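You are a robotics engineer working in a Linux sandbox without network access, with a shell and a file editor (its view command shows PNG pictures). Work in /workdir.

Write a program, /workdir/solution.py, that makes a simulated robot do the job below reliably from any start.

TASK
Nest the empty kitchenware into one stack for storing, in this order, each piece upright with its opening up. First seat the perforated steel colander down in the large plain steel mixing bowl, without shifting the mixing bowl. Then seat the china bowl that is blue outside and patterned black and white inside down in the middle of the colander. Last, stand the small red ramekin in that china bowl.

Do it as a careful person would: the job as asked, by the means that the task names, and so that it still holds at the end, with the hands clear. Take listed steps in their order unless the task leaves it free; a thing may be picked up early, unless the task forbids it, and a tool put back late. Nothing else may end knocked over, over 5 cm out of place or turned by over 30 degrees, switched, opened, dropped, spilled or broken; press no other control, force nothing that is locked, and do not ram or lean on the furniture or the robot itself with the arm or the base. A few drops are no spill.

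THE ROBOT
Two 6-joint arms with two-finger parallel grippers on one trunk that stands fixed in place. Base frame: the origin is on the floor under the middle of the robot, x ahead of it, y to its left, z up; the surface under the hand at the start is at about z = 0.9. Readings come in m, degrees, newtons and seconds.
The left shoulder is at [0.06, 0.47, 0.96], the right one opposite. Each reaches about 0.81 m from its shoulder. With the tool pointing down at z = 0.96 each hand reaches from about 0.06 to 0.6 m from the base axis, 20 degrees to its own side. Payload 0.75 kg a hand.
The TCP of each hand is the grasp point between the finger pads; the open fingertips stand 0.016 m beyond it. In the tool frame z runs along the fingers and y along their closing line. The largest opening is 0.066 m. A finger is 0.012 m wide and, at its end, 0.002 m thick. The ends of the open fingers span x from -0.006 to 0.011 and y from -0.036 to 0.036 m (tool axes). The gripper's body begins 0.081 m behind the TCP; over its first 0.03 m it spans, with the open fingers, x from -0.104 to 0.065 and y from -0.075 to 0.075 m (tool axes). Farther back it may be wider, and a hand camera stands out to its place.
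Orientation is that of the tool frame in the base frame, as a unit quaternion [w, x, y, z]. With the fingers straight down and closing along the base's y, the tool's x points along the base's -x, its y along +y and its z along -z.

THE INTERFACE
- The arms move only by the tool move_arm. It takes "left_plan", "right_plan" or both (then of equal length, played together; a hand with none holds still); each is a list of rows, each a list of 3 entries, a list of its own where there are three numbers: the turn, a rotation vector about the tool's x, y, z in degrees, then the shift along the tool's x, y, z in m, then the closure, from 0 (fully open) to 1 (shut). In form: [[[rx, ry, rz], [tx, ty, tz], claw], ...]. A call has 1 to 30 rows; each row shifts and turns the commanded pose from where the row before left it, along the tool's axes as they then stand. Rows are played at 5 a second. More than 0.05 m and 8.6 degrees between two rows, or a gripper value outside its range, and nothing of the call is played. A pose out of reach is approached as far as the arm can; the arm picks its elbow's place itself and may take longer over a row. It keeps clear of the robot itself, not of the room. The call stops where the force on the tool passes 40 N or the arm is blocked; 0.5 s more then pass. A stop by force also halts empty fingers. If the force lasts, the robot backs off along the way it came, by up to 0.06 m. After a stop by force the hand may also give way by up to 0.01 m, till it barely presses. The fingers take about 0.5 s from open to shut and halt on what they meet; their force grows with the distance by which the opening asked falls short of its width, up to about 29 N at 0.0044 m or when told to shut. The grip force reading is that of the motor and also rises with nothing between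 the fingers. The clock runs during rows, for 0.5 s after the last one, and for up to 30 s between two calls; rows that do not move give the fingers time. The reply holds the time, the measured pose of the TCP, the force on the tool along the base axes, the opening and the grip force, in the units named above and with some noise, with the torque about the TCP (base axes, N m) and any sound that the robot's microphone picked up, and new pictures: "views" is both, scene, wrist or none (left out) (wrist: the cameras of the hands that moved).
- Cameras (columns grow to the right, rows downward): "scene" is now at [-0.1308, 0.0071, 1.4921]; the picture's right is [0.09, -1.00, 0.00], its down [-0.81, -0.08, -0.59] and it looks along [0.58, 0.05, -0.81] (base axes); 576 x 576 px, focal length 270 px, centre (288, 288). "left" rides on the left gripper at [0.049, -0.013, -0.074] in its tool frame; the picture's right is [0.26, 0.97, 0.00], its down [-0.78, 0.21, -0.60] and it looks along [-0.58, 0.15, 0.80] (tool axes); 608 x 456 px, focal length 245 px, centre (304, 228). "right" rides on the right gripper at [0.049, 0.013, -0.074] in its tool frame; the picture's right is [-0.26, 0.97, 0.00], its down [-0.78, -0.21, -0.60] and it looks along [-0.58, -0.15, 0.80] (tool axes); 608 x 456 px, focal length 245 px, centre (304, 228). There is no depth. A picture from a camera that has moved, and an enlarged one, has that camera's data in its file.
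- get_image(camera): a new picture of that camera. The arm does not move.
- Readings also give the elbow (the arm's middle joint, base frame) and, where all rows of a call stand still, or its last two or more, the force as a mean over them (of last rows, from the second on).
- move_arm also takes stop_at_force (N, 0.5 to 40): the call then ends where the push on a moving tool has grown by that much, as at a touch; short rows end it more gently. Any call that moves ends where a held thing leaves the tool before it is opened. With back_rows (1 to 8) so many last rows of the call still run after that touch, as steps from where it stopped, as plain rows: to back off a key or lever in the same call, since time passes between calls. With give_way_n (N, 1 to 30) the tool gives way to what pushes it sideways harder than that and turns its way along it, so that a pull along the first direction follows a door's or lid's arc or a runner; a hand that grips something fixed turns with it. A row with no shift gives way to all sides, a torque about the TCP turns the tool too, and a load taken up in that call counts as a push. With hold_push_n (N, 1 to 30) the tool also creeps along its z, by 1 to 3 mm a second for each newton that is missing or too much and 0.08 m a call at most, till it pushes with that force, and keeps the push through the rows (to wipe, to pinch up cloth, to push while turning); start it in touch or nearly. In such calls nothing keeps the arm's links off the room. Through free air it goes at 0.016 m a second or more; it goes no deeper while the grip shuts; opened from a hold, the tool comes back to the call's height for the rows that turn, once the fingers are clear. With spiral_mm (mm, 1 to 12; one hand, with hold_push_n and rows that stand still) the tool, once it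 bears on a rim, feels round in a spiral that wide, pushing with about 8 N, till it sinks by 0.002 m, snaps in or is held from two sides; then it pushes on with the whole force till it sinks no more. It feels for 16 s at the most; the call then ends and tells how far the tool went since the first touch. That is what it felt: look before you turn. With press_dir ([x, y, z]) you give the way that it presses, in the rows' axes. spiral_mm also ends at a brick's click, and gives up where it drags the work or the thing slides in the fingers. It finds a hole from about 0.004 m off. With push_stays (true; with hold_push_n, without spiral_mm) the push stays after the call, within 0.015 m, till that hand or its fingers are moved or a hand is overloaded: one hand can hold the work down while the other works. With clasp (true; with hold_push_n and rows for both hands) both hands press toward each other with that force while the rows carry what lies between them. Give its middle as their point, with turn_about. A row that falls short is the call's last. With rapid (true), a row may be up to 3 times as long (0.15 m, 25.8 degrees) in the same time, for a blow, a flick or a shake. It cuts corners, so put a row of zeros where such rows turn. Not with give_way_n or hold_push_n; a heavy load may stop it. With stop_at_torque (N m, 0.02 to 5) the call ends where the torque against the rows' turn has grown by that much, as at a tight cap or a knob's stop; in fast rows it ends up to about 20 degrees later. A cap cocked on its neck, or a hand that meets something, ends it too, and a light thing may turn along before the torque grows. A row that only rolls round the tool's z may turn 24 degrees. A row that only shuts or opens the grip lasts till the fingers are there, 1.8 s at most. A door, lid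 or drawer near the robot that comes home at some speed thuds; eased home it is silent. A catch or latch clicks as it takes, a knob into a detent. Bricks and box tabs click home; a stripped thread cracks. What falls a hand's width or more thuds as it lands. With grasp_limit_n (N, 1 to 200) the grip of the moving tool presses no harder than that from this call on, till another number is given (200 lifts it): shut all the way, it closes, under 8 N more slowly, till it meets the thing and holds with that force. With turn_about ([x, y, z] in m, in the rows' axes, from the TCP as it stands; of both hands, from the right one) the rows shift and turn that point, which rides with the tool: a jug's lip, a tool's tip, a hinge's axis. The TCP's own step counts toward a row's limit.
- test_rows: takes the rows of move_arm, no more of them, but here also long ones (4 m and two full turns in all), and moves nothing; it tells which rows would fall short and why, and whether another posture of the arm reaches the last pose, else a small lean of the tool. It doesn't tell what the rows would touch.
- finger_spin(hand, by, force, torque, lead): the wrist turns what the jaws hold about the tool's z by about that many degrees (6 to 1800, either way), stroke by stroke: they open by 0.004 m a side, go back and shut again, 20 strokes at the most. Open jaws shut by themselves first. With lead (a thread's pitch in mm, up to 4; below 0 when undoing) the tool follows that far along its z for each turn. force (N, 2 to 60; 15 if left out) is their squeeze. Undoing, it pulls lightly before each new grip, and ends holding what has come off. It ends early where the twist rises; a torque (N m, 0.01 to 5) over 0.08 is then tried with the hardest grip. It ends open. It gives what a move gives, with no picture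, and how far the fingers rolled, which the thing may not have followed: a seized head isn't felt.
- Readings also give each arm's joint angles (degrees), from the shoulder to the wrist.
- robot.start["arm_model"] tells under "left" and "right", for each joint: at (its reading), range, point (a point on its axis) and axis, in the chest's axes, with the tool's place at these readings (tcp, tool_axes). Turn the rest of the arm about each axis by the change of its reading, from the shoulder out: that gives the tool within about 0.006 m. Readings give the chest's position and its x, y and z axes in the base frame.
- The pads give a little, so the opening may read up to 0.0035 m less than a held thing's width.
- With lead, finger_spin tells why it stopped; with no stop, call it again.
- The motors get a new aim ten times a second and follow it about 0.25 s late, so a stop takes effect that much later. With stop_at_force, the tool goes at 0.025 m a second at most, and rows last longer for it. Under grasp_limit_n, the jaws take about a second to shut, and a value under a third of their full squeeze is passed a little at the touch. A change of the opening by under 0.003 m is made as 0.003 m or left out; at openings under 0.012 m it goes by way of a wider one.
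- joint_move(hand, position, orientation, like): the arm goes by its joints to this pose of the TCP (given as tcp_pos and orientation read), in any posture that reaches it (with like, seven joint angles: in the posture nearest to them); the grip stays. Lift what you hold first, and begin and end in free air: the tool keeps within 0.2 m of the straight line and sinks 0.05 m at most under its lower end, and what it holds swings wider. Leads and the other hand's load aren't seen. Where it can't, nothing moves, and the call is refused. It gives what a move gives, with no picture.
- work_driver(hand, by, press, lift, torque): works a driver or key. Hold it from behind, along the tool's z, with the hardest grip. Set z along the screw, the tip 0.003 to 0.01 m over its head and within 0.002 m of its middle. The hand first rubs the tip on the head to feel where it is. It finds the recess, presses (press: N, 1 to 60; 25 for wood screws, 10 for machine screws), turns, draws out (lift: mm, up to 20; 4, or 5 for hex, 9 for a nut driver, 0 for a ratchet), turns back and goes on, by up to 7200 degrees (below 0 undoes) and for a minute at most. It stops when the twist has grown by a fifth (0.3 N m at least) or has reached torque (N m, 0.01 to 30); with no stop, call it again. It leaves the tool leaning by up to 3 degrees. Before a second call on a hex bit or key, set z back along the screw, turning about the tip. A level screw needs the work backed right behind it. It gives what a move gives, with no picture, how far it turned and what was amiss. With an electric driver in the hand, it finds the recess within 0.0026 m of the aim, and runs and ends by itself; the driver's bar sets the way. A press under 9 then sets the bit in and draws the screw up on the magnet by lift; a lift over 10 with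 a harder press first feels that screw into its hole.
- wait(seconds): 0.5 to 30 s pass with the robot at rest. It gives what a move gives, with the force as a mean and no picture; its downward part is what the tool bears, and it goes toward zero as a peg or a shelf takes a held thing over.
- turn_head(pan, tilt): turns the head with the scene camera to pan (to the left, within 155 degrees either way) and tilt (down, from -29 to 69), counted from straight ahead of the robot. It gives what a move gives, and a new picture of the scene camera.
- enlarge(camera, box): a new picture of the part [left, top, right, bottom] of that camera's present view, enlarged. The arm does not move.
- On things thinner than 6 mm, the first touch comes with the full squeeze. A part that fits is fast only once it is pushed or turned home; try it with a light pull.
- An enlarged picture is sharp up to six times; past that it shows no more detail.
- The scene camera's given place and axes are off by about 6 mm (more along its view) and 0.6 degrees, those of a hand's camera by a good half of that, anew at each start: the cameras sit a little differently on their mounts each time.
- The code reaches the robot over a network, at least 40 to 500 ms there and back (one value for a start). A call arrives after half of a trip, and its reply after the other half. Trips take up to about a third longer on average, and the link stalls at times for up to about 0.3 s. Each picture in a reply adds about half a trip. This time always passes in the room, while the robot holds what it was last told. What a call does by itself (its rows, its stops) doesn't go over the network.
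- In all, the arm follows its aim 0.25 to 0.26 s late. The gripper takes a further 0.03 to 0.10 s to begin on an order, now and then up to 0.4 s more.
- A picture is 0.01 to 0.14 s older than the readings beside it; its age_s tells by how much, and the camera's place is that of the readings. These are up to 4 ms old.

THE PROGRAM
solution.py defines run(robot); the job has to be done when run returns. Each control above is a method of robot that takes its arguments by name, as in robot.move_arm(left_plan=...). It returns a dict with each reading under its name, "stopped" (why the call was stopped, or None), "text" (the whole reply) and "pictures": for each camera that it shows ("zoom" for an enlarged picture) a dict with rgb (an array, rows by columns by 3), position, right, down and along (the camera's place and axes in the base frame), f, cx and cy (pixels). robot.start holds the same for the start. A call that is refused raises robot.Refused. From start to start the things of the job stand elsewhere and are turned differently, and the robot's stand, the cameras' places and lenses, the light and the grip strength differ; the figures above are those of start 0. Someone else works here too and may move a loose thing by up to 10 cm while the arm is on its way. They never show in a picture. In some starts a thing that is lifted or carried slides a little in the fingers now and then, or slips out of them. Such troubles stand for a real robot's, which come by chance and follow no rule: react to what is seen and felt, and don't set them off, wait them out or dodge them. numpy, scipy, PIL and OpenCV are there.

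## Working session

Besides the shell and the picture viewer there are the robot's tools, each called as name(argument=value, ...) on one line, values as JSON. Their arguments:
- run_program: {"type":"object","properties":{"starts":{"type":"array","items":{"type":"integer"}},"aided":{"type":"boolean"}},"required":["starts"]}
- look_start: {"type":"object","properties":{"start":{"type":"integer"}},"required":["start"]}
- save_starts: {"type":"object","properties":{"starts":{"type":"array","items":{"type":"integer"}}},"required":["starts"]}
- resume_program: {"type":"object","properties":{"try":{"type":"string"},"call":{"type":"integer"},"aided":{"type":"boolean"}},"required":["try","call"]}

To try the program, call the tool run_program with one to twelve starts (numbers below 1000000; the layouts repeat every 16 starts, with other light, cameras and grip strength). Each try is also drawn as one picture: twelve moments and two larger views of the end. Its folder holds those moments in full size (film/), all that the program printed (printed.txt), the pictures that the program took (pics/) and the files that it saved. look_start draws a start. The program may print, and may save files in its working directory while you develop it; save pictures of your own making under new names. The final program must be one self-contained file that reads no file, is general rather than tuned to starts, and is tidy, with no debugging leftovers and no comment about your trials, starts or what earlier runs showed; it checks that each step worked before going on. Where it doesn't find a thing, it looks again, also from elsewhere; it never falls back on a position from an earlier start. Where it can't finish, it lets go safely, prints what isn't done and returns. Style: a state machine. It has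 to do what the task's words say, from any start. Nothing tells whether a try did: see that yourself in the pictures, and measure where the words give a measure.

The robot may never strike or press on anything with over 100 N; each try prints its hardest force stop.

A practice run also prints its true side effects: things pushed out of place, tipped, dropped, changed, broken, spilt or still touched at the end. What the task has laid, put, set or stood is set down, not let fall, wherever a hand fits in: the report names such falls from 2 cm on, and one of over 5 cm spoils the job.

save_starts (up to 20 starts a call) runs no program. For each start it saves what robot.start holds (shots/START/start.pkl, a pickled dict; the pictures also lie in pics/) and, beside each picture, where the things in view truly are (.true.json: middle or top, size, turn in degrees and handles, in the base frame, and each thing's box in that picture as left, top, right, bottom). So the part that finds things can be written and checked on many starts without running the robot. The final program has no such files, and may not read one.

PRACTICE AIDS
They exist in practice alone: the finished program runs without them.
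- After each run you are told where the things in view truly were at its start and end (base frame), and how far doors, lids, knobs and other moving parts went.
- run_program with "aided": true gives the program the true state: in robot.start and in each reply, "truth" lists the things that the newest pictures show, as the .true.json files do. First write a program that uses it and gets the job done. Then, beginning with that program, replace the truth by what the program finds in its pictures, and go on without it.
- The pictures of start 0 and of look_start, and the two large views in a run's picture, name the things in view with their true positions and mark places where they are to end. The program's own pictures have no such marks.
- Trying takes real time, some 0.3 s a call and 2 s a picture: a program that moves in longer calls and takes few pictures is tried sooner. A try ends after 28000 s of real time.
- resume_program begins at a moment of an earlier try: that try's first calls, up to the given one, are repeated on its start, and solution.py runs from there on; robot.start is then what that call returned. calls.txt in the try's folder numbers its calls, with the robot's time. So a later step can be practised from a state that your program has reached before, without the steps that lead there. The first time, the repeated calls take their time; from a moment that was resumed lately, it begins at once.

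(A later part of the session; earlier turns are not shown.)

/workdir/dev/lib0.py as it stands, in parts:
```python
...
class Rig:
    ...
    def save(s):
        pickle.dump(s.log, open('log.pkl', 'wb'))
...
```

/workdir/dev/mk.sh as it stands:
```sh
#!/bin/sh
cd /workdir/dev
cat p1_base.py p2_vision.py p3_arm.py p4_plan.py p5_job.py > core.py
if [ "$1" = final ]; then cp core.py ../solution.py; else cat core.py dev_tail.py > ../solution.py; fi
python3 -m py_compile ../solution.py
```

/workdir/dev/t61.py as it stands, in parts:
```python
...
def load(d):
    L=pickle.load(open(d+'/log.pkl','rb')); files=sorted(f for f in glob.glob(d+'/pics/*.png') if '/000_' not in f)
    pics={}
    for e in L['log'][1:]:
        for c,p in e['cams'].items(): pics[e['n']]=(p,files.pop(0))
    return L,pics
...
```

run_program(starts=[1024,1025,1026,1027,1028,1029,1030,1031,1032,1033,1034,1035])

```text
start 1024: the program ran to its end; ended at 188 s after 131 calls; force stops 0; side effects: none; picture: runs/042_start1024/film.png
truly, at the start (base frame, m): colander middle [0.41, 0.33, 0.962], turned -90.0 degrees; steel mixing bowl middle [0.4, 0.05, 0.962], turned -90.0 degrees; serving bowl middle [0.4, -0.253, 0.937], turned 10.0 degrees; ramekin middle [0.607, -0.244, 0.923], turned -14.0 degrees; pork rind middle [0.555, -0.425, 0.946], turned -72.0 degrees; pork rind middle [0.581, -0.426, 0.957], turned -104.0 degrees; hot plate knob middle [0.57, 0.537, 0.942], turned to -90.0 degrees (shut -90.0, open 90.0); pork rind middle [0.567, -0.41, 0.932], turned -95.0 degrees; pork rind middle [0.581, -0.435, 0.939], turned -68.0 degrees; pork rind middle [0.6, -0.479, 0.95], turned -49.0 degrees; pork rind middle [0.587, -0.467, 0.931], turned -36.0 degrees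; pork rind middle [0.586, -0.38, 0.934], turned -150.0 degrees; pork rind middle [0.621, -0.443, 0.958], turned 22.0 degrees; pork rind middle [0.604, -0.391, 0.945], turned -147.0 degrees; pork rind middle [0.614, -0.458, 0.941], turned -25.0 degrees; pork rind middle [0.604, -0.414, 0.933], turned -166.0 degrees
truly, at the end (base frame, m): colander middle [0.401, 0.052, 0.974], turned -78.0 degrees; steel mixing bowl middle [0.401, 0.052, 0.962], turned -87.0 degrees; serving bowl middle [0.404, 0.056, 0.971], turned -41.0 degrees; ramekin middle [0.404, 0.055, 0.963], turned 32.0 degrees; pork rind middle [0.581, -0.426, 0.957], turned -104.0 degrees; pork rind middle [0.581, -0.435, 0.939], turned -68.0 degrees; hot plate knob middle [0.57, 0.537, 0.942], turned to -90.0 degrees (shut -90.0, open 90.0); pork rind middle [0.6, -0.479, 0.95], turned -49.0 degrees; pork rind middle [0.587, -0.467, 0.931], turned -36.0 degrees; pork rind middle [0.621, -0.443, 0.958], turned 22.0 degrees; pork rind middle [0.604, -0.391, 0.945], turned -147.0 degrees; pork rind middle [0.614, -0.458, 0.941], turned -25.0 degrees; pork rind middle [0.604, -0.414, 0.933], turned -166.0 degrees; pork rind middle [0.608, -0.367, 0.948], turned -142.0 degrees; pork rind middle [0.619, -0.43, 0.941], turned 174.0 degrees; large glass bowl middle [0.615, -0.425, 0.938], turned -90.0 degrees
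truly, parts that move: hot plate knob turns from -90 (shut) to 90 (open) degrees: -90 at the start, -90 to -90 on the way, -90 at the end; left table drawer slides from 0 (shut) to 340 (open) mm: 0 at the start, 0 to 0 on the way, 0 at the end; blender speed dial turns from -60 (shut) to 60 (open) degrees: -60 at the start, -60 to -60 on the way, -60 at the end; blender pulse button slides from 0 (shut) to 3 (open) mm: -0 at the start, -0 to -0 on the way, -0 at the end; middle table drawer slides from 0 (shut) to 340 (open) mm: 0 at the start, 0 to 0 on the way, 0 at the end
colander: it is not where it was
All pieces are nested.

start 1025: the program ran to its end; ended at 231 s after 163 calls; force stops 0; side effects: none; picture: runs/042_start1025/film.png
truly, at the start (base frame, m): colander middle [0.41, 0.23, 0.962], turned -90.0 degrees; steel mixing bowl middle [0.33, -0.093, 0.962], turned -88.0 degrees; serving bowl middle [0.335, -0.44, 0.937], turned 129.0 degrees; ramekin middle [0.558, -0.306, 0.923], turned -91.0 degrees; hot plate knob middle [0.57, 0.437, 0.942], turned to -90.0 degrees (shut -90.0, open 90.0); tea towel middle [0.365, 0.761, 0.903], its own corners [[0.265, 0.634, 0.901], [0.271, 0.634, 0.903], [0.27, 0.642, 0.904], [0.267, 0.645, 0.907]], 26% lying open; left table drawer middle [0.449, 0.54, 0.765], slid to 0.0 (shut 0.0, open 0.34); saucepan middle [0.664, 0.548, 1.032], turned 142.0 degrees
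truly, at the end (base frame, m): colander middle [0.33, -0.093, 0.974], turned -90.0 degrees; steel mixing bowl middle [0.33, -0.093, 0.962], turned -88.0 degrees; serving bowl middle [0.334, -0.091, 0.971], turned 144.0 degrees; ramekin middle [0.333, -0.09, 0.962], turned -42.0 degrees; pork rind middle [0.555, -0.525, 0.946], turned -72.0 degrees; pork rind middle [0.581, -0.526, 0.957], turned -104.0 degrees; hot plate knob middle [0.57, 0.437, 0.942], turned to -90.0 degrees (shut -90.0, open 90.0); pork rind middle [0.581, -0.535, 0.939], turned -68.0 degrees; pork rind middle [0.586, -0.48, 0.934], turned -150.0 degrees; pork rind middle [0.608, -0.467, 0.948], turned -142.0 degrees; pork rind middle [0.604, -0.491, 0.945], turned -147.0 degrees; pork rind middle [0.587, -0.567, 0.931], turned -36.0 degrees; pork rind middle [0.6, -0.579, 0.95], turned -49.0 degrees; pork rind middle [0.604, -0.514, 0.933], turned -166.0 degrees; pork rind middle [0.621, -0.543, 0.958], turned 22.0 degrees; pork rind middle [0.614, -0.558, 0.941], turned -25.0 degrees
truly, parts that move: hot plate knob turns from -90 (shut) to 90 (open) degrees: -90 at the start, -90 to -90 on the way, -90 at the end; left table drawer slides from 0 (shut) to 340 (open) mm: 0 at the start, 0 to 0 on the way, 0 at the end; blender speed dial turns from -60 (shut) to 60 (open) degrees: -60 at the start, -60 to -60 on the way, -60 at the end; blender pulse button slides from 0 (shut) to 3 (open) mm: -0 at the start, -0 to -0 on the way, -0 at the end; middle table drawer slides from 0 (shut) to 340 (open) mm: 0 at the start, 0 to 0 on the way, 0 at the end; right table drawer slides from 0 (shut) to 340 (open) mm: 0 at the start, 0 to 0 on the way, 0 at the end
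colander: it is not in the fingers
china bowl: a move ended early: stopped in row 10 (right hand): the held thing left the tool; the commanded pose is now the measured one
All pieces are nested.

start 1026: the program ran to its end; ended at 219 s after 133 calls; force stops 0; side effects: none; picture: runs/042_start1026/film.png
truly, at the start (base frame, m): colander middle [0.46, 0.33, 0.962], turned -90.0 degrees; steel mixing bowl middle [0.45, 0.05, 0.962], turned -90.0 degrees; serving bowl middle [0.371, -0.272, 0.937], turned -124.0 degrees; ramekin middle [0.709, -0.175, 0.923], turned -62.0 degrees; pork rind middle [0.605, -0.425, 0.946], turned -72.0 degrees; pork rind middle [0.631, -0.426, 0.957], turned -104.0 degrees; hot plate knob middle [0.62, 0.537, 0.942], turned to -90.0 degrees (shut -90.0, open 90.0); pork rind middle [0.631, -0.435, 0.939], turned -68.0 degrees; pork rind middle [0.65, -0.479, 0.95], turned -49.0 degrees; pork rind middle [0.636, -0.38, 0.934], turned -150.0 degrees; pork rind middle [0.654, -0.391, 0.945], turned -147.0 degrees; pork rind middle [0.671, -0.443, 0.958], turned 22.0 degrees; pork rind middle [0.664, -0.458, 0.941], turned -25.0 degrees; pork rind middle [0.654, -0.414, 0.933], turned -166.0 degrees; pork rind middle [0.658, -0.367, 0.948], turned -142.0 degrees; pork rind middle [0.669, -0.43, 0.941], turned 174.0 degrees
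truly, at the end (base frame, m): colander middle [0.451, 0.049, 0.974], turned -81.0 degrees; steel mixing bowl middle [0.451, 0.049, 0.962], turned -89.0 degrees; serving bowl middle [0.456, 0.051, 0.971], turned 167.0 degrees; ramekin middle [0.456, 0.052, 0.962], turned -1.0 degrees; pork rind middle [0.631, -0.426, 0.957], turned -104.0 degrees; hot plate knob middle [0.62, 0.537, 0.942], turned to -90.0 degrees (shut -90.0, open 90.0); pork rind middle [0.637, -0.467, 0.931], turned -36.0 degrees; pork rind middle [0.65, -0.479, 0.95], turned -49.0 degrees; pork rind middle [0.654, -0.391, 0.945], turned -147.0 degrees; pork rind middle [0.671, -0.443, 0.958], turned 22.0 degrees; pork rind middle [0.669, -0.43, 0.941], turned 174.0 degrees; large glass bowl middle [0.665, -0.425, 0.938], turned -90.0 degrees; pork rind middle [0.684, -0.478, 0.949], turned -23.0 degrees; right table drawer middle [0.499, -0.54, 0.765], slid to 0.0 (shut 0.0, open 0.34); pork rind middle [0.688, -0.404, 0.944], turned 141.0 degrees
truly, parts that move: hot plate knob turns from -90 (shut) to 90 (open) degrees: -90 at the start, -90 to -90 on the way, -90 at the end; left table drawer slides from 0 (shut) to 340 (open) mm: 0 at the start, 0 to 0 on the way, 0 at the end; blender speed dial turns from -60 (shut) to 60 (open) degrees: -60 at the start, -60 to -60 on the way, -60 at the end; blender pulse button slides from 0 (shut) to 3 (open) mm: -0 at the start, -0 to -0 on the way, -0 at the end; middle table drawer slides from 0 (shut) to 340 (open) mm: 0 at the start, 0 to 0 on the way, 0 at the end; right table drawer slides from 0 (shut) to 340 (open) mm: 0 at the start, 0 to 0 on the way, 0 at the end
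china bowl: a move ended early: stopped in row 10 (right hand): the held thing left the tool; the commanded pose is now the measured one
All pieces are nested.

start 1027: the program ran to its end; ended at 259 s after 148 calls; force stops 0; side effects: none; picture: runs/042_start1027/film.png
truly, at the start (base frame, m): colander middle [0.41, 0.23, 0.962], turned -90.0 degrees; steel mixing bowl middle [0.39, -0.089, 0.962], turned -88.0 degrees; serving bowl middle [0.337, -0.354, 0.937], turned 8.0 degrees; ramekin middle [0.607, -0.339, 0.923], turned -39.0 degrees; hot plate knob middle [0.57, 0.437, 0.942], turned to -90.0 degrees (shut -90.0, open 90.0); tea towel middle [0.365, 0.761, 0.903], its own corners [[0.265, 0.634, 0.901], [0.271, 0.634, 0.903], [0.27, 0.642, 0.904], [0.267, 0.645, 0.907]], 26% lying open; left table drawer middle [0.449, 0.54, 0.765], slid to 0.0 (shut 0.0, open 0.34); saucepan middle [0.664, 0.548, 1.032], turned 142.0 degrees; blender lid middle [0.695, -0.049, 1.248], turned 89.0 degrees; clear filler cap middle [0.695, -0.048, 1.245], turned 89.0 degrees
truly, at the end (base frame, m): colander middle [0.391, -0.093, 0.974], turned -93.0 degrees; steel mixing bowl middle [0.39, -0.093, 0.962], turned -86.0 degrees; serving bowl middle [0.394, -0.091, 0.971], turned -61.0 degrees; ramekin middle [0.393, -0.091, 0.962], turned 7.0 degrees; pork rind middle [0.555, -0.525, 0.946], turned -73.0 degrees; pork rind middle [0.581, -0.526, 0.957], turned -104.0 degrees; hot plate knob middle [0.57, 0.437, 0.942], turned to -90.0 degrees (shut -90.0, open 90.0); pork rind middle [0.581, -0.535, 0.939], turned -68.0 degrees; pork rind middle [0.586, -0.48, 0.934], turned -150.0 degrees; pork rind middle [0.604, -0.492, 0.945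], turned -147.0 degrees; pork rind middle [0.608, -0.467, 0.948], turned -142.0 degrees; pork rind middle [0.587, -0.567, 0.931], turned -36.0 degrees; pork rind middle [0.6, -0.579, 0.95], turned -49.0 degrees; pork rind middle [0.604, -0.515, 0.933], turned -166.0 degrees; pork rind middle [0.621, -0.543, 0.958], turned 22.0 degrees; pork rind middle [0.613, -0.558, 0.941], turned -25.0 degrees
truly, parts that move: hot plate knob turns from -90 (shut) to 90 (open) degrees: -90 at the start, -90 to -90 on the way, -90 at the end; left table drawer slides from 0 (shut) to 340 (open) mm: 0 at the start, 0 to 0 on the way, 0 at the end; blender speed dial turns from -60 (shut) to 60 (open) degrees: -60 at the start, -60 to -60 on the way, -60 at the end; blender pulse button slides from 0 (shut) to 3 (open) mm: -0 at the start, -0 to -0 on the way, -0 at the end; middle table drawer slides from 0 (shut) to 340 (open) mm: 0 at the start, 0 to 0 on the way, 0 at the end; right table drawer slides from 0 (shut) to 340 (open) mm: 0 at the start, 0 to 0 on the way, 0 at the end
colander: it is not where it was
colander: a move ended early: stopped in row 14 (left hand): the held thing left the tool; the commanded pose is now the measured one
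All pieces are nested.

start 1028: the program ran to its end; ended at 185 s after 130 calls; force stops 0; side effects: none; picture: runs/042_start1028/film.png
truly, at the start (base frame, m): colander middle [0.424, 0.349, 0.962], turned 7.0 degrees; steel mixing bowl middle [0.37, 0.062, 0.962], turned 178.0 degrees; serving bowl middle [0.34, -0.226, 0.937], turned 39.0 degrees; ramekin middle [0.579, -0.126, 0.923], turned 40.0 degrees; pork rind middle [0.555, -0.375, 0.946], turned -72.0 degrees; pork rind middle [0.581, -0.376, 0.957], turned -104.0 degrees; pork rind middle [0.6, -0.429, 0.95], turned -49.0 degrees; pork rind middle [0.581, -0.385, 0.939], turned -68.0 degrees; hot plate knob middle [0.57, 0.587, 0.942], turned to -90.0 degrees (shut -90.0, open 90.0); pork rind middle [0.587, -0.417, 0.931], turned -36.0 degrees; pork rind middle [0.614, -0.408, 0.941], turned -25.0 degrees; pork rind middle [0.621, -0.393, 0.958], turned 22.0 degrees; pork rind middle [0.619, -0.38, 0.941], turned 174.0 degrees; pork rind middle [0.634, -0.428, 0.949], turned -23.0 degrees; large glass bowl middle [0.615, -0.375, 0.938], turned -90.0 degrees; pork rind middle [0.608, -0.317, 0.948], turned -142.0 degrees
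truly, at the end (base frame, m): colander middle [0.371, 0.061, 0.974], turned 32.0 degrees; steel mixing bowl middle [0.37, 0.061, 0.962], turned 178.0 degrees; serving bowl middle [0.368, 0.059, 0.971], turned 11.0 degrees; ramekin middle [0.368, 0.059, 0.963], turned 90.0 degrees; pork rind middle [0.581, -0.376, 0.957], turned -104.0 degrees; pork rind middle [0.6, -0.429, 0.95], turned -49.0 degrees; pork rind middle [0.587, -0.417, 0.931], turned -36.0 degrees; hot plate knob middle [0.57, 0.587, 0.942], turned to -90.0 degrees (shut -90.0, open 90.0); pork rind middle [0.621, -0.393, 0.958], turned 22.0 degrees; pork rind middle [0.604, -0.341, 0.945], turned -147.0 degrees; pork rind middle [0.619, -0.38, 0.941], turned 174.0 degrees; pork rind middle [0.634, -0.428, 0.949], turned -23.0 degrees; large glass bowl middle [0.615, -0.375, 0.938], turned -90.0 degrees; pork rind middle [0.608, -0.317, 0.948], turned -142.0 degrees; corn tortilla middle [0.596, -0.601, 0.906], its own corners [[0.543, -0.548, 0.906], [0.543, -0.654, 0.906], [0.649, -0.654, 0.906], [0.649, -0.548, 0.906]], 100% lying open; corn tortilla middle [0.595, -0.614, 0.908], its own corners [[0.521, -0.604, 0.908], [0.585, -0.688, 0.907], [0.67, -0.625, 0.908], [0.605, -0.539, 0.908]], 100% lying open
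truly, parts that move: hot plate knob turns from -90 (shut) to 90 (open) degrees: -90 at the start, -90 to -90 on the way, -90 at the end; left table drawer slides from 0 (shut) to 340 (open) mm: 0 at the start, 0 to 0 on the way, 0 at the end; blender speed dial turns from -60 (shut) to 60 (open) degrees: -60 at the start, -60 to -60 on the way, -60 at the end; middle table drawer slides from 0 (shut) to 340 (open) mm: 0 at the start, 0 to 0 on the way, 0 at the end; blender pulse button slides from 0 (shut) to 3 (open) mm: -0 at the start, -0 to -0 on the way, -0 at the end; right table drawer slides from 0 (shut) to 340 (open) mm: 0 at the start, 0 to 0 on the way, 0 at the end
ramekin: a move ended early: stopped in row 6 (right hand): the held thing left the tool; the commanded pose is now the measured one
All pieces are nested.

start 1029: the program ran to its end; ended at 157 s after 99 calls; force stops 0; side effects: none; picture: runs/042_start1029/film.png
truly, at the start (base frame, m): colander middle [0.41, 0.28, 0.962], turned -90.0 degrees; steel mixing bowl middle [0.4, 0.0, 0.962], turned -90.0 degrees; serving bowl middle [0.326, -0.28, 0.937], turned -119.0 degrees; ramekin middle [0.603, -0.296, 0.923], turned 146.0 degrees; pork rind middle [0.555, -0.475, 0.946], turned -72.0 degrees; pork rind middle [0.581, -0.476, 0.957], turned -104.0 degrees; hot plate knob middle [0.57, 0.487, 0.942], turned to -90.0 degrees (shut -90.0, open 90.0); pork rind middle [0.581, -0.485, 0.939], turned -68.0 degrees; pork rind middle [0.586, -0.43, 0.934], turned -150.0 degrees; pork rind middle [0.587, -0.517, 0.931], turned -36.0 degrees; pork rind middle [0.6, -0.529, 0.95], turned -49.0 degrees; pork rind middle [0.604, -0.441, 0.945], turned -147.0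 degrees; pork rind middle [0.608, -0.417, 0.948], turned -142.0 degrees; pork rind middle [0.604, -0.464, 0.933], turned -166.0 degrees; pork rind middle [0.621, -0.493, 0.958], turned 22.0 degrees; pork rind middle [0.614, -0.508, 0.941], turned -25.0 degrees
truly, at the end (base frame, m): colander middle [0.4, -0.001, 0.974], turned -75.0 degrees; steel mixing bowl middle [0.4, -0.001, 0.962], turned -89.0 degrees; serving bowl middle [0.398, 0.0, 0.971], turned -155.0 degrees; ramekin middle [0.397, 0.001, 0.963], turned 165.0 degrees; pork rind middle [0.555, -0.475, 0.946], turned -72.0 degrees; pork rind middle [0.581, -0.476, 0.957], turned -104.0 degrees; pork rind middle [0.567, -0.46, 0.932], turned -95.0 degrees; hot plate knob middle [0.57, 0.487, 0.942], turned to -90.0 degrees (shut -90.0, open 90.0); pork rind middle [0.581, -0.485, 0.939], turned -68.0 degrees; pork rind middle [0.586, -0.43, 0.934], turned -150.0 degrees; pork rind middle [0.587, -0.517, 0.931], turned -36.0 degrees; pork rind middle [0.6, -0.529, 0.95], turned -49.0 degrees; pork rind middle [0.604, -0.441, 0.945], turned -147.0 degrees; pork rind middle [0.608, -0.417, 0.948], turned -142.0 degrees; pork rind middle [0.604, -0.464, 0.933], turned -166.0 degrees; pork rind middle [0.621, -0.493, 0.958], turned 22.0 degrees
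truly, parts that move: hot plate knob turns from -90 (shut) to 90 (open) degrees: -90 at the start, -90 to -90 on the way, -90 at the end; left table drawer slides from 0 (shut) to 340 (open) mm: 0 at the start, 0 to 0 on the way, 0 at the end; blender speed dial turns from -60 (shut) to 60 (open) degrees: -60 at the start, -60 to -60 on the way, -60 at the end; blender pulse button slides from 0 (shut) to 3 (open) mm: -0 at the start, -0 to -0 on the way, -0 at the end; middle table drawer slides from 0 (shut) to 340 (open) mm: 0 at the start, 0 to 0 on the way, 0 at the end; right table drawer slides from 0 (shut) to 340 (open) mm: 0 at the start, 0 to 0 on the way, 0 at the end
china bowl: a move ended early: stopped in row 17 (right hand): the held thing left the tool; the commanded pose is now the measured one
All pieces are nested.

start 1030: the program ran to its end; ended at 164 s after 123 calls; force stops 0; side effects: none; picture: runs/042_start1030/film.png
truly, at the start (base frame, m): colander middle [0.41, 0.18, 0.962], turned -90.0 degrees; steel mixing bowl middle [0.4, -0.1, 0.962], turned -90.0 degrees; serving bowl middle [0.368, -0.43, 0.937], turned 78.0 degrees; ramekin middle [0.668, -0.308, 0.923], turned -177.0 degrees; hot plate knob middle [0.57, 0.387, 0.942], turned to -90.0 degrees (shut -90.0, open 90.0); tea towel middle [0.365, 0.711, 0.903], its own corners [[0.265, 0.584, 0.901], [0.271, 0.584, 0.903], [0.27, 0.592, 0.904], [0.267, 0.595, 0.907]], 26% lying open; left table drawer middle [0.449, 0.49, 0.765], slid to 0.0 (shut 0.0, open 0.34); saucepan middle [0.664, 0.498, 1.032], turned 142.0 degrees; blender pulse button middle [0.603, -0.13, 0.949], slid to -0.0 (shut 0.0, open 0.003)
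truly, at the end (base frame, m): colander middle [0.402, -0.098, 0.974], turned -91.0 degrees; steel mixing bowl middle [0.402, -0.098, 0.962], turned -87.0 degrees; serving bowl middle [0.403, -0.102, 0.971], turned 44.0 degrees; ramekin middle [0.402, -0.101, 0.963], turned -152.0 degrees; pork rind middle [0.555, -0.575, 0.946], turned -73.0 degrees; hot plate knob middle [0.57, 0.387, 0.942], turned to -90.0 degrees (shut -90.0, open 90.0); pork rind middle [0.581, -0.576, 0.957], turned -104.0 degrees; tea towel middle [0.365, 0.711, 0.903], its own corners [[0.265, 0.584, 0.901], [0.271, 0.584, 0.903], [0.27, 0.592, 0.904], [0.267, 0.595, 0.907]], 26% lying open; pork rind middle [0.586, -0.53, 0.934], turned -150.0 degrees; pork rind middle [0.608, -0.517, 0.948], turned -142.0 degrees; pork rind middle [0.604, -0.542, 0.945], turned -147.0 degrees; pork rind middle [0.604, -0.565, 0.933], turned -166.0 degrees; pork rind middle [0.587, -0.617, 0.931], turned -36.0 degrees; pork rind middle [0.621, -0.593, 0.958], turned 22.0 degrees; pork rind middle [0.6, -0.629, 0.95], turned -49.0 degrees; large glass bowl middle [0.615, -0.575, 0.938], turned -90.0 degrees
truly, parts that move: hot plate knob turns from -90 (shut) to 90 (open) degrees: -90 at the start, -90 to -90 on the way, -90 at the end; left table drawer slides from 0 (shut) to 340 (open) mm: 0 at the start, 0 to 0 on the way, 0 at the end; blender pulse button slides from 0 (shut) to 3 (open) mm: -0 at the start, -0 to -0 on the way, -0 at the end; blender speed dial turns from -60 (shut) to 60 (open) degrees: -60 at the start, -60 to -60 on the way, -60 at the end; middle table drawer slides from 0 (shut) to 340 (open) mm: 0 at the start, 0 to 0 on the way, 0 at the end; right table drawer slides from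 0 (shut) to 340 (open) mm: 0 at the start, 0 to 0 on the way, 0 at the end
All pieces are nested.

start 1031: the program ran to its end; ended at 206 s after 132 calls; force stops 0; side effects: none; picture: runs/042_start1031/film.png
truly, at the start (base frame, m): colander middle [0.46, 0.23, 0.962], turned -90.0 degrees; steel mixing bowl middle [0.398, -0.125, 0.962], turned -174.0 degrees; serving bowl middle [0.365, -0.418, 0.937], turned -7.0 degrees; ramekin middle [0.634, -0.264, 0.923], turned 123.0 degrees; hot plate knob middle [0.62, 0.437, 0.942], turned to -90.0 degrees (shut -90.0, open 90.0); tea towel middle [0.415, 0.761, 0.903], its own corners [[0.315, 0.634, 0.901], [0.321, 0.634, 0.903], [0.32, 0.642, 0.904], [0.317, 0.645, 0.907]], 26% lying open; left table drawer middle [0.499, 0.54, 0.765], slid to 0.0 (shut 0.0, open 0.34)
truly, at the end (base frame, m): colander middle [0.399, -0.124, 0.974], turned -72.0 degrees; steel mixing bowl middle [0.399, -0.124, 0.962], turned -174.0 degrees; serving bowl middle [0.402, -0.121, 0.971], turned -45.0 degrees; ramekin middle [0.402, -0.121, 0.963], turned 148.0 degrees; pork rind middle [0.605, -0.525, 0.946], turned -72.0 degrees; pork rind middle [0.631, -0.526, 0.957], turned -104.0 degrees; hot plate knob middle [0.62, 0.437, 0.942], turned to -90.0 degrees (shut -90.0, open 90.0); pork rind middle [0.631, -0.535, 0.939], turned -68.0 degrees; tea towel middle [0.415, 0.761, 0.903], its own corners [[0.315, 0.634, 0.901], [0.321, 0.634, 0.903], [0.32, 0.642, 0.904], [0.317, 0.645, 0.907]], 26% lying open; pork rind middle [0.654, -0.491, 0.945], turned -147.0 degrees; pork rind middle [0.658, -0.467, 0.948], turned -142.0 degrees; pork rind middle [0.637, -0.567, 0.931], turned -36.0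 degrees; pork rind middle [0.65, -0.579, 0.95], turned -49.0 degrees; pork rind middle [0.654, -0.514, 0.933], turned -166.0 degrees; pork rind middle [0.671, -0.543, 0.958], turned 22.0 degrees; pork rind middle [0.664, -0.558, 0.941], turned -25.0 degrees
truly, parts that move: hot plate knob turns from -90 (shut) to 90 (open) degrees: -90 at the start, -90 to -90 on the way, -90 at the end; left table drawer slides from 0 (shut) to 340 (open) mm: 0 at the start, 0 to 0 on the way, 0 at the end; blender speed dial turns from -60 (shut) to 60 (open) degrees: -60 at the start, -60 to -60 on the way, -60 at the end; blender pulse button slides from 0 (shut) to 3 (open) mm: -0 at the start, -0 to -0 on the way, -0 at the end; middle table drawer slides from 0 (shut) to 340 (open) mm: 0 at the start, 0 to 0 on the way, 0 at the end; right table drawer slides from 0 (shut) to 340 (open) mm: 0 at the start, 0 to 0 on the way, 0 at the end
All pieces are nested.

start 1032: the program ran to its end; ended at 292 s after 167 calls; force stops 0; side effects: none; picture: runs/042_start1032/film.png
truly, at the start (base frame, m): colander middle [0.41, 0.23, 0.962], turned -90.0 degrees; steel mixing bowl middle [0.4, -0.05, 0.962], turned -90.0 degrees; serving bowl middle [0.39, -0.369, 0.937], turned 27.0 degrees; ramekin middle [0.644, -0.27, 0.923], turned 148.0 degrees; hot plate knob middle [0.57, 0.437, 0.942], turned to -90.0 degrees (shut -90.0, open 90.0); tea towel middle [0.365, 0.761, 0.903], its own corners [[0.265, 0.634, 0.901], [0.271, 0.634, 0.903], [0.27, 0.642, 0.904], [0.267, 0.645, 0.907]], 26% lying open; left table drawer middle [0.449, 0.54, 0.765], slid to 0.0 (shut 0.0, open 0.34); saucepan middle [0.664, 0.548, 1.032], turned 142.0 degrees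; blender pulse button middle [0.603, -0.08, 0.949], slid to -0.0 (shut 0.0, open 0.003)
truly, at the end (base frame, m): colander middle [0.4, -0.05, 0.974], turned -84.0 degrees; steel mixing bowl middle [0.4, -0.05, 0.962], turned -89.0 degrees; serving bowl middle [0.403, -0.05, 0.971], turned -44.0 degrees; ramekin middle [0.403, -0.05, 0.962], turned -143.0 degrees; pork rind middle [0.555, -0.525, 0.946], turned -73.0 degrees; pork rind middle [0.581, -0.526, 0.957], turned -104.0 degrees; hot plate knob middle [0.57, 0.437, 0.942], turned to -90.0 degrees (shut -90.0, open 90.0); pork rind middle [0.581, -0.535, 0.939], turned -68.0 degrees; pork rind middle [0.586, -0.48, 0.934], turned -150.0 degrees; pork rind middle [0.608, -0.467, 0.948], turned -142.0 degrees; pork rind middle [0.604, -0.492, 0.945], turned -147.0 degrees; pork rind middle [0.587, -0.567, 0.931], turned -36.0 degrees; pork rind middle [0.604, -0.515, 0.933], turned -166.0 degrees; pork rind middle [0.6, -0.579, 0.95], turned -49.0 degrees; pork rind middle [0.621, -0.543, 0.958], turned 22.0 degrees; tea towel middle [0.365, 0.761, 0.903], its own corners [[0.265, 0.634, 0.901], [0.271, 0.634, 0.903], [0.27, 0.642, 0.904], [0.267, 0.645, 0.907]], 26% lying open
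truly, parts that move: hot plate knob turns from -90 (shut) to 90 (open) degrees: -90 at the start, -90 to -90 on the way, -90 at the end; left table drawer slides from 0 (shut) to 340 (open) mm: 0 at the start, 0 to 0 on the way, 0 at the end; blender pulse button slides from 0 (shut) to 3 (open) mm: -0 at the start, -0 to -0 on the way, -0 at the end; blender speed dial turns from -60 (shut) to 60 (open) degrees: -60 at the start, -60 to -60 on the way, -60 at the end; middle table drawer slides from 0 (shut) to 340 (open) mm: 0 at the start, 0 to 0 on the way, 0 at the end
ramekin: it does not go down into the stack
ramekin: a move ended early: stopped in row 11 (right hand): the held thing left the tool; the commanded pose is now the measured one
All pieces are nested.

start 1033: the program ran to its end; ended at 153 s after 108 calls; force stops 0; side effects: none; picture: runs/042_start1033/film.png
truly, at the start (base frame, m): colander middle [0.41, 0.28, 0.962], turned -90.0 degrees; steel mixing bowl middle [0.4, 0.0, 0.962], turned -90.0 degrees; serving bowl middle [0.331, -0.352, 0.937], turned -52.0 degrees; ramekin middle [0.652, -0.199, 0.923], turned 77.0 degrees; hot plate knob middle [0.57, 0.487, 0.942], turned to -90.0 degrees (shut -90.0, open 90.0); tea towel middle [0.365, 0.811, 0.903], its own corners [[0.265, 0.684, 0.901], [0.271, 0.684, 0.903], [0.27, 0.692, 0.904], [0.267, 0.695, 0.907]], 26% lying open; left table drawer middle [0.449, 0.59, 0.765], slid to 0.0 (shut 0.0, open 0.34); blender lid middle [0.695, 0.001, 1.248], turned 89.0 degrees; clear filler cap middle [0.695, 0.002, 1.245], turned 89.0 degrees; saucepan middle [0.664, 0.598, 1.032], turned 142.0 degrees; blender jar middle [0.695, -0.011, 1.138], turned 89.0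 degrees
truly, at the end (base frame, m): colander middle [0.401, -0.001, 0.974], turned -76.0 degrees; steel mixing bowl middle [0.401, -0.001, 0.962], turned -90.0 degrees; serving bowl middle [0.402, -0.001, 0.971], turned -92.0 degrees; ramekin middle [0.401, -0.001, 0.963], turned 139.0 degrees; pork rind middle [0.555, -0.475, 0.946], turned -73.0 degrees; pork rind middle [0.581, -0.476, 0.957], turned -104.0 degrees; hot plate knob middle [0.57, 0.487, 0.942], turned to -90.0 degrees (shut -90.0, open 90.0); pork rind middle [0.581, -0.485, 0.939], turned -68.0 degrees; pork rind middle [0.587, -0.517, 0.931], turned -36.0 degrees; pork rind middle [0.6, -0.529, 0.95], turned -49.0 degrees; pork rind middle [0.604, -0.442, 0.945], turned -147.0 degrees; pork rind middle [0.608, -0.417, 0.948], turned -142.0 degrees; pork rind middle [0.621, -0.493, 0.958], turned 22.0 degrees; pork rind middle [0.613, -0.508, 0.941], turned -25.0 degrees; pork rind middle [0.619, -0.48, 0.941], turned 174.0 degrees; large glass bowl middle [0.615, -0.475, 0.938], turned -90.0 degrees
truly, parts that move: hot plate knob turns from -90 (shut) to 90 (open) degrees: -90 at the start, -90 to -90 on the way, -90 at the end; left table drawer slides from 0 (shut) to 340 (open) mm: 0 at the start, 0 to 0 on the way, 0 at the end; blender speed dial turns from -60 (shut) to 60 (open) degrees: -60 at the start, -60 to -60 on the way, -60 at the end; blender pulse button slides from 0 (shut) to 3 (open) mm: -0 at the start, -0 to -0 on the way, -0 at the end; middle table drawer slides from 0 (shut) to 340 (open) mm: 0 at the start, 0 to 0 on the way, 0 at the end; right table drawer slides from 0 (shut) to 340 (open) mm: 0 at the start, 0 to 0 on the way, 0 at the end
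All pieces are nested.

start 1034: the program ran to its end; ended at 190 s after 135 calls; force stops 0; side effects: none; picture: runs/042_start1034/film.png
truly, at the start (base frame, m): colander middle [0.41, 0.23, 0.962], turned -90.0 degrees; steel mixing bowl middle [0.378, -0.082, 0.962], turned 1.0 degrees; serving bowl middle [0.326, -0.382, 0.937], turned 96.0 degrees; ramekin middle [0.643, -0.227, 0.923], turned 154.0 degrees; hot plate knob middle [0.57, 0.437, 0.942], turned to -90.0 degrees (shut -90.0, open 90.0); tea towel middle [0.365, 0.761, 0.903], its own corners [[0.265, 0.634, 0.901], [0.271, 0.634, 0.903], [0.27, 0.642, 0.904], [0.267, 0.645, 0.907]], 26% lying open; left table drawer middle [0.449, 0.54, 0.765], slid to 0.0 (shut 0.0, open 0.34); blender pulse button middle [0.603, -0.08, 0.949], slid to -0.0 (shut 0.0, open 0.003); saucepan middle [0.664, 0.548, 1.032], turned 142.0 degrees; blender lid middle [0.695, -0.049, 1.248], turned 89.0 degrees; clear filler cap middle [0.695, -0.048, 1.245], turned 89.0 degrees; blender jar middle [0.695, -0.061, 1.138], turned 89.0 degrees; blender speed dial middle [0.599, -0.034, 0.948], turned to -60.0 degrees (shut -60.0, open 60.0)
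truly, at the end (base frame, m): colander middle [0.378, -0.083, 0.974], turned -93.0 degrees; steel mixing bowl middle [0.378, -0.082, 0.962], turned 1.0 degrees; serving bowl middle [0.382, -0.08, 0.971], turned 62.0 degrees; ramekin middle [0.381, -0.079, 0.963], turned -128.0 degrees; pork rind middle [0.555, -0.525, 0.946], turned -72.0 degrees; pork rind middle [0.581, -0.526, 0.957], turned -104.0 degrees; hot plate knob middle [0.57, 0.437, 0.942], turned to -90.0 degrees (shut -90.0, open 90.0); pork rind middle [0.581, -0.535, 0.939], turned -68.0 degrees; pork rind middle [0.586, -0.48, 0.934], turned -150.0 degrees; pork rind middle [0.608, -0.467, 0.948], turned -142.0 degrees; pork rind middle [0.604, -0.491, 0.945], turned -147.0 degrees; pork rind middle [0.587, -0.567, 0.931], turned -36.0 degrees; pork rind middle [0.6, -0.579, 0.95], turned -49.0 degrees; pork rind middle [0.604, -0.514, 0.933], turned -166.0 degrees; pork rind middle [0.621, -0.543, 0.958], turned 22.0 degrees; pork rind middle [0.614, -0.558, 0.941], turned -25.0 degrees
truly, parts that move: hot plate knob turns from -90 (shut) to 90 (open) degrees: -90 at the start, -90 to -90 on the way, -90 at the end; left table drawer slides from 0 (shut) to 340 (open) mm: 0 at the start, 0 to 0 on the way, 0 at the end; blender pulse button slides from 0 (shut) to 3 (open) mm: -0 at the start, -0 to -0 on the way, -0 at the end; blender speed dial turns from -60 (shut) to 60 (open) degrees: -60 at the start, -60 to -60 on the way, -60 at the end; middle table drawer slides from 0 (shut) to 340 (open) mm: 0 at the start, 0 to 0 on the way, 0 at the end; right table drawer slides from 0 (shut) to 340 (open) mm: 0 at the start, 0 to 0 on the way, 0 at the end
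china bowl: it is not where it was
All pieces are nested.

start 1035: the program ran to its end; ended at 183 s after 132 calls; force stops 0; side effects: none; picture: runs/042_start1035/film.png
truly, at the start (base frame, m): colander middle [0.41, 0.28, 0.962], turned -90.0 degrees; steel mixing bowl middle [0.4, 0.0, 0.962], turned -90.0 degrees; serving bowl middle [0.362, -0.327, 0.937], turned 75.0 degrees; ramekin middle [0.614, -0.273, 0.923], turned -94.0 degrees; pork rind middle [0.555, -0.475, 0.946], turned -72.0 degrees; pork rind middle [0.581, -0.476, 0.957], turned -104.0 degrees; hot plate knob middle [0.57, 0.487, 0.942], turned to -90.0 degrees (shut -90.0, open 90.0); pork rind middle [0.581, -0.485, 0.939], turned -68.0 degrees; pork rind middle [0.586, -0.43, 0.934], turned -150.0 degrees; pork rind middle [0.587, -0.517, 0.931], turned -36.0 degrees; pork rind middle [0.6, -0.529, 0.95], turned -49.0 degrees; pork rind middle [0.604, -0.441, 0.945], turned -147.0 degrees; pork rind middle [0.608, -0.417, 0.948], turned -142.0 degrees; pork rind middle [0.604, -0.464, 0.933], turned -166.0 degrees; pork rind middle [0.621, -0.493, 0.958], turned 22.0 degrees; pork rind middle [0.614, -0.508, 0.941], turned -25.0 degrees
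truly, at the end (base frame, m): colander middle [0.4, -0.001, 0.974], turned -85.0 degrees; steel mixing bowl middle [0.4, -0.001, 0.962], turned -90.0 degrees; serving bowl middle [0.404, 0.002, 0.971], turned 29.0 degrees; ramekin middle [0.404, 0.001, 0.962], turned -48.0 degrees; pork rind middle [0.555, -0.475, 0.946], turned -72.0 degrees; pork rind middle [0.581, -0.476, 0.957], turned -104.0 degrees; hot plate knob middle [0.57, 0.487, 0.942], turned to -90.0 degrees (shut -90.0, open 90.0); pork rind middle [0.581, -0.485, 0.939], turned -68.0 degrees; pork rind middle [0.587, -0.517, 0.931], turned -36.0 degrees; pork rind middle [0.6, -0.529, 0.95], turned -49.0 degrees; pork rind middle [0.604, -0.441, 0.945], turned -147.0 degrees; pork rind middle [0.608, -0.417, 0.948], turned -142.0 degrees; pork rind middle [0.604, -0.464, 0.933], turned -166.0 degrees; pork rind middle [0.621, -0.493, 0.958], turned 22.0 degrees; pork rind middle [0.614, -0.508, 0.941], turned -25.0 degrees; pork rind middle [0.619, -0.48, 0.941], turned 174.0 degrees
truly, parts that move: hot plate knob turns from -90 (shut) to 90 (open) degrees: -90 at the start, -90 to -90 on the way, -90 at the end; left table drawer slides from 0 (shut) to 340 (open) mm: 0 at the start, 0 to 0 on the way, 0 at the end; blender speed dial turns from -60 (shut) to 60 (open) degrees: -60 at the start, -60 to -60 on the way, -60 at the end; blender pulse button slides from 0 (shut) to 3 (open) mm: -0 at the start, -0 to -0 on the way, -0 at the end; middle table drawer slides from 0 (shut) to 340 (open) mm: 0 at the start, 0 to 0 on the way, 0 at the end; right table drawer slides from 0 (shut) to 340 (open) mm: 0 at the start, 0 to 0 on the way, 0 at the end
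china bowl: it is not in the fingers
All pieces are nested.
```

```bash
cd /workdir; cat > dev/ends.py <<'E'
import sys,glob
from PIL import Image, ImageDraw
ds=sorted(glob.glob(f'/workdir/runs/{int(sys.argv[1]):03d}_start*'))
W=Image.new('RGB',(4*380,((len(ds)+3)//4)*300))
for i,d in enumerate(ds):
    f=sorted(glob.glob(d+'/pics/*_zoom.png'))
    import json
    f=[x for x in f if abs(json.load(open(x[:-4]+'.json'))['position'][2]-1.49)<.06][-1]
    im=Image.open(f).convert('RGB').resize((300,300)); 
    e=Image.open(sorted(glob.glob(d+'/film/*.png'))[-1]).convert('RGB').resize((150,150))
    W.paste(im,((i%4)*380,(i//4)*300)); W.paste(e,((i%4)*380+228,(i//4)*300+150))
    ImageDraw.Draw(W).text(((i%4)*380+3,(i//4)*300+3),d.split('start')[1],fill=(255,255,0))
W.save('/tmp/ends.png')
E
python3 dev/ends.py 42; cat runs/042_start1032/printed.txt; cut -c1-170 runs/042_start1032/calls.txt | sed -n 95,170p
```

```text
ramekin: it does not go down into the stack
ramekin: a move ended early: stopped in row 11 (right hand): the held thing left the tool; the commanded pose is now the measured one
All pieces are nested.
95 149.8 s enlarge
96 152.5 s move_arm
97 152.7 s enlarge
98 155.2 s move_arm
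99 155.4 s enlarge
100 157.6 s move_arm
101 163.9 s move_arm
102 169.5 s move_arm
103 173.2 s move_arm
104 175.2 s move_arm
105 177.5 s move_arm
106 180.4 s move_arm
107 184.1 s move_arm
108 187.3 s move_arm
109 188.5 s turn_head
110 188.9 s enlarge
111 190.5 s turn_head
112 191.9 s enlarge
113 193.4 s turn_head
114 193.7 s enlarge
115 199.4 s move_arm
116 199.6 s get_image
117 200.2 s enlarge
118 206.1 s move_arm
119 206.3 s get_image
120 208.9 s move_arm
121 210.7 s move_arm
122 212.6 s move_arm
123 215.9 s move_arm
124 217.9 s move_arm
125 220.3 s move_arm
126 222.1 s move_arm
127 226.4 s move_arm
128 229.6 s move_arm
129 230.8 s turn_head
130 231.1 s enlarge
131 232.7 s turn_head
132 234.0 s enlarge
133 235.5 s turn_head
134 235.8 s enlarge
135 241.3 s move_arm
136 241.6 s get_image
137 242.1 s enlarge
138 246.9 s move_arm
139 247.1 s get_image
140 249.7 s move_arm
141 251.3 s move_arm
142 253.4 s move_arm
143 257.6 s move_arm
144 257.9 s get_image
145 261.8 s move_arm
146 262.1 s get_image
147 262.7 s enlarge
148 263.1 s enlarge
149 266.4 s move_arm
150 266.6 s enlarge
151 266.9 s enlarge
152 269.9 s move_arm
153 270.1 s enlarge
154 270.5 s enlarge
155 273.5 s move_arm
156 273.7 s enlarge
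157 274.1 s enlarge
158 276.5 s move_arm
159 276.8 s enlarge
160 277.1 s enlarge
161 279.7 s move_arm
162 282.1 s move_arm
163 284.2 s move_arm
164 287.4 s move_arm
165 287.6 s enlarge
166 288.0 s enlarge
167 291.9 s move_arm
```

View /tmp/ends.png

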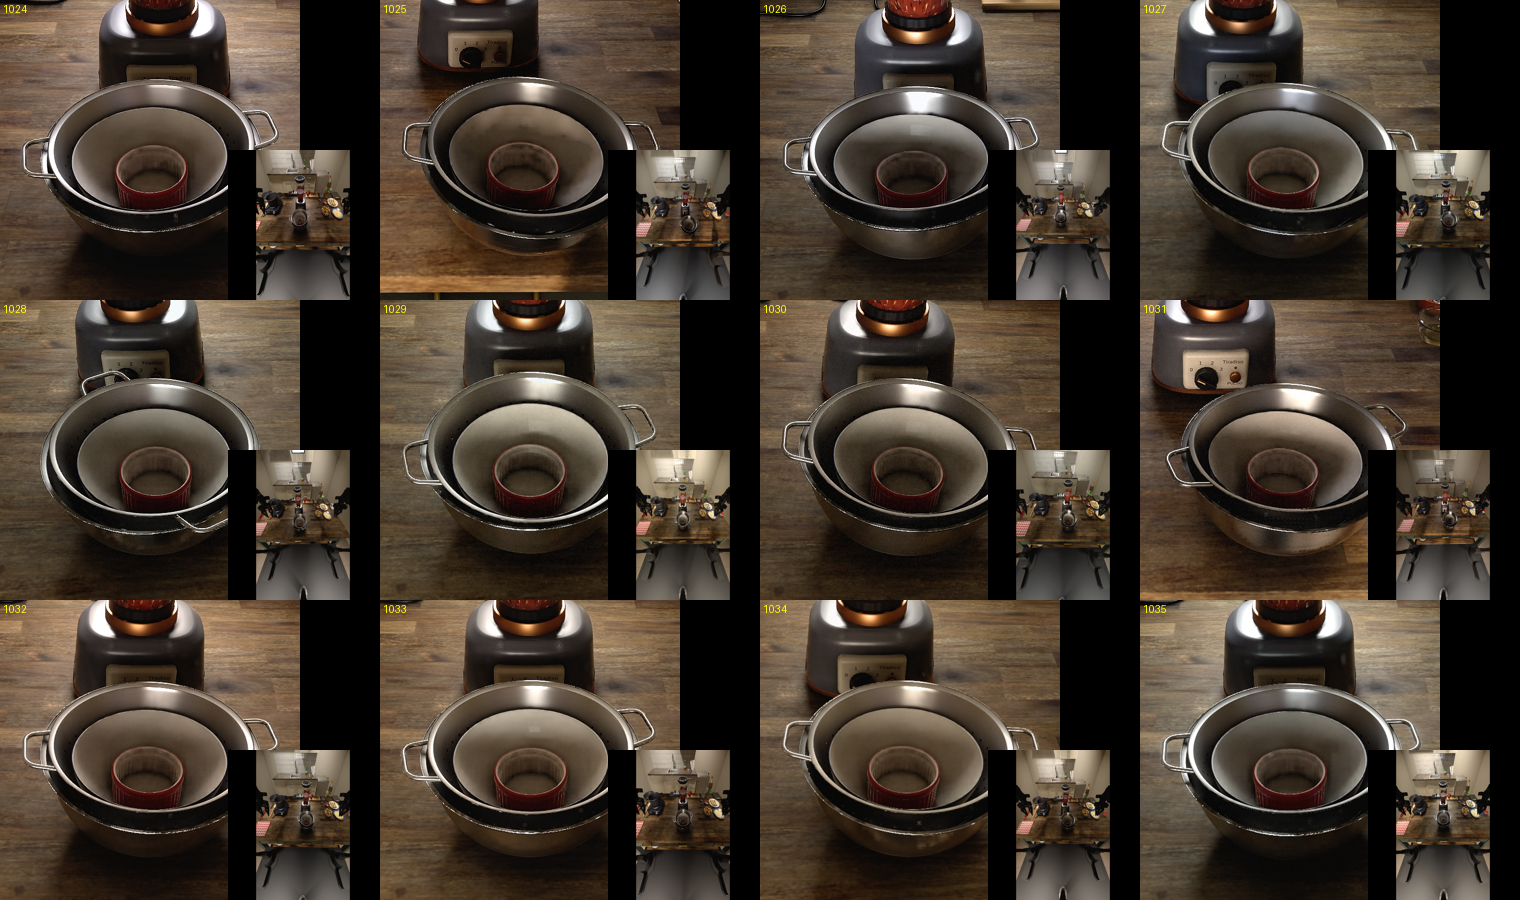

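```bash
cd /workdir/dev; ./mk.sh
```

```text
(no output)
```

run_program(starts=[1032], aided=true)

```text
start 1032: the program ran to its end; ended at 220 s after 141 calls; force stops 0; side effects: none; picture: runs/043_start1032/film.png
truly, at the start (base frame, m): colander middle [0.41, 0.23, 0.962], turned -90.0 degrees; steel mixing bowl middle [0.4, -0.05, 0.962], turned -90.0 degrees; serving bowl middle [0.39, -0.369, 0.937], turned 27.0 degrees; ramekin middle [0.644, -0.27, 0.923], turned 148.0 degrees; hot plate knob middle [0.57, 0.437, 0.942], turned to -90.0 degrees (shut -90.0, open 90.0); tea towel middle [0.365, 0.761, 0.903], its own corners [[0.265, 0.634, 0.901], [0.271, 0.634, 0.903], [0.27, 0.642, 0.904], [0.267, 0.645, 0.907]], 26% lying open; left table drawer middle [0.449, 0.54, 0.765], slid to 0.0 (shut 0.0, open 0.34); saucepan middle [0.664, 0.548, 1.032], turned 142.0 degrees; blender pulse button middle [0.603, -0.08, 0.949], slid to -0.0 (shut 0.0, open 0.003)
truly, at the end (base frame, m): colander middle [0.402, -0.059, 0.974], turned -84.0 degrees; steel mixing bowl middle [0.402, -0.059, 0.962], turned -83.0 degrees; serving bowl middle [0.403, -0.055, 0.971], turned -28.0 degrees; ramekin middle [0.402, -0.056, 0.963], turned -170.0 degrees; pork rind middle [0.555, -0.525, 0.946], turned -73.0 degrees; pork rind middle [0.581, -0.526, 0.957], turned -104.0 degrees; hot plate knob middle [0.57, 0.437, 0.942], turned to -90.0 degrees (shut -90.0, open 90.0); pork rind middle [0.581, -0.535, 0.939], turned -68.0 degrees; pork rind middle [0.586, -0.48, 0.934], turned -150.0 degrees; pork rind middle [0.608, -0.467, 0.948], turned -142.0 degrees; pork rind middle [0.604, -0.492, 0.945], turned -147.0 degrees;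 pork rind middle [0.587, -0.567, 0.931], turned -36.0 degrees; pork rind middle [0.604, -0.515, 0.933], turned -166.0 degrees; pork rind middle [0.6, -0.579, 0.95], turned -49.0 degrees; pork rind middle [0.621, -0.543, 0.958], turned 22.0 degrees; pork rind middle [0.619, -0.53, 0.941], turned 174.0 degrees
truly, parts that move: hot plate knob turns from -90 (shut) to 90 (open) degrees: -90 at the start, -90 to -90 on the way, -90 at the end; left table drawer slides from 0 (shut) to 340 (open) mm: 0 at the start, 0 to 0 on the way, 0 at the end; blender pulse button slides from 0 (shut) to 3 (open) mm: -0 at the start, -0 to -0 on the way, -0 at the end; blender speed dial turns from -60 (shut) to 60 (open) degrees: -60 at the start, -60 to -60 on the way, -60 at the end; middle table drawer slides from 0 (shut) to 340 (open) mm: 0 at the start, 0 to 0 on the way, 0 at the end
colander: a move ended early: stopped in row 11 (left hand): the held thing left the tool; the commanded pose is now the measured one
All pieces are nested.
```

```bash
cd /workdir; cp dev/solution_v3.py solution.py; d=runs/042_start1032; sed -n 76,101p $d/calls.txt | tr '\n' ';'; python3 - <<'E'
import glob,json
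from PIL import Image, ImageDraw
d='/workdir/runs/042_start1032'
calls=[l.split() for l in open(d+'/calls.txt') if l[0].isdigit()]
pc=[int(c[0]) for c in calls if c[3] in('enlarge','get_image','turn_head')]
fs=sorted(f for f in glob.glob(d+'/pics/*.png') if '/000_' not in f)
print(len(pc),len(fs))
sel=[(n,f) for n,f in zip(pc,fs) if 80<=n<=100]
W=Image.new('RGB',(4*400,((len(sel)+3)//4)*400))
for i,(n,f) in enumerate(sel):
    im=Image.open(f).convert('RGB'); im.thumbnail((400,400)); W.paste(im,((i%4)*400,(i//4)*400)); ImageDraw.Draw(W).text(((i%4)*400+3,(i//4)*400+3),str(n),fill=(255,255,0))
W.save('/tmp/o.png')
E
```

```text
76 116.9 s enlarge;77 118.3 s turn_head;78 118.7 s enlarge;79 123.6 s move_arm;80 123.9 s get_image;81 124.4 s enlarge;82 129.3 s move_arm;83 129.6 s get_image;84 132.1 s move_arm;85 133.7 s move_arm;86 135.6 s move_arm;87 140.2 s move_arm;88 140.4 s get_image;89 144.6 s move_arm;90 144.9 s get_image;91 145.4 s enlarge;92 145.8 s enlarge;93 146.6 s enlarge;94 149.6 s move_arm;95 149.8 s enlarge;96 152.5 s move_arm;97 152.7 s enlarge;98 155.2 s move_arm;99 155.4 s enlarge;100 157.6 s move_arm;101 163.9 s move_arm;88 88
```

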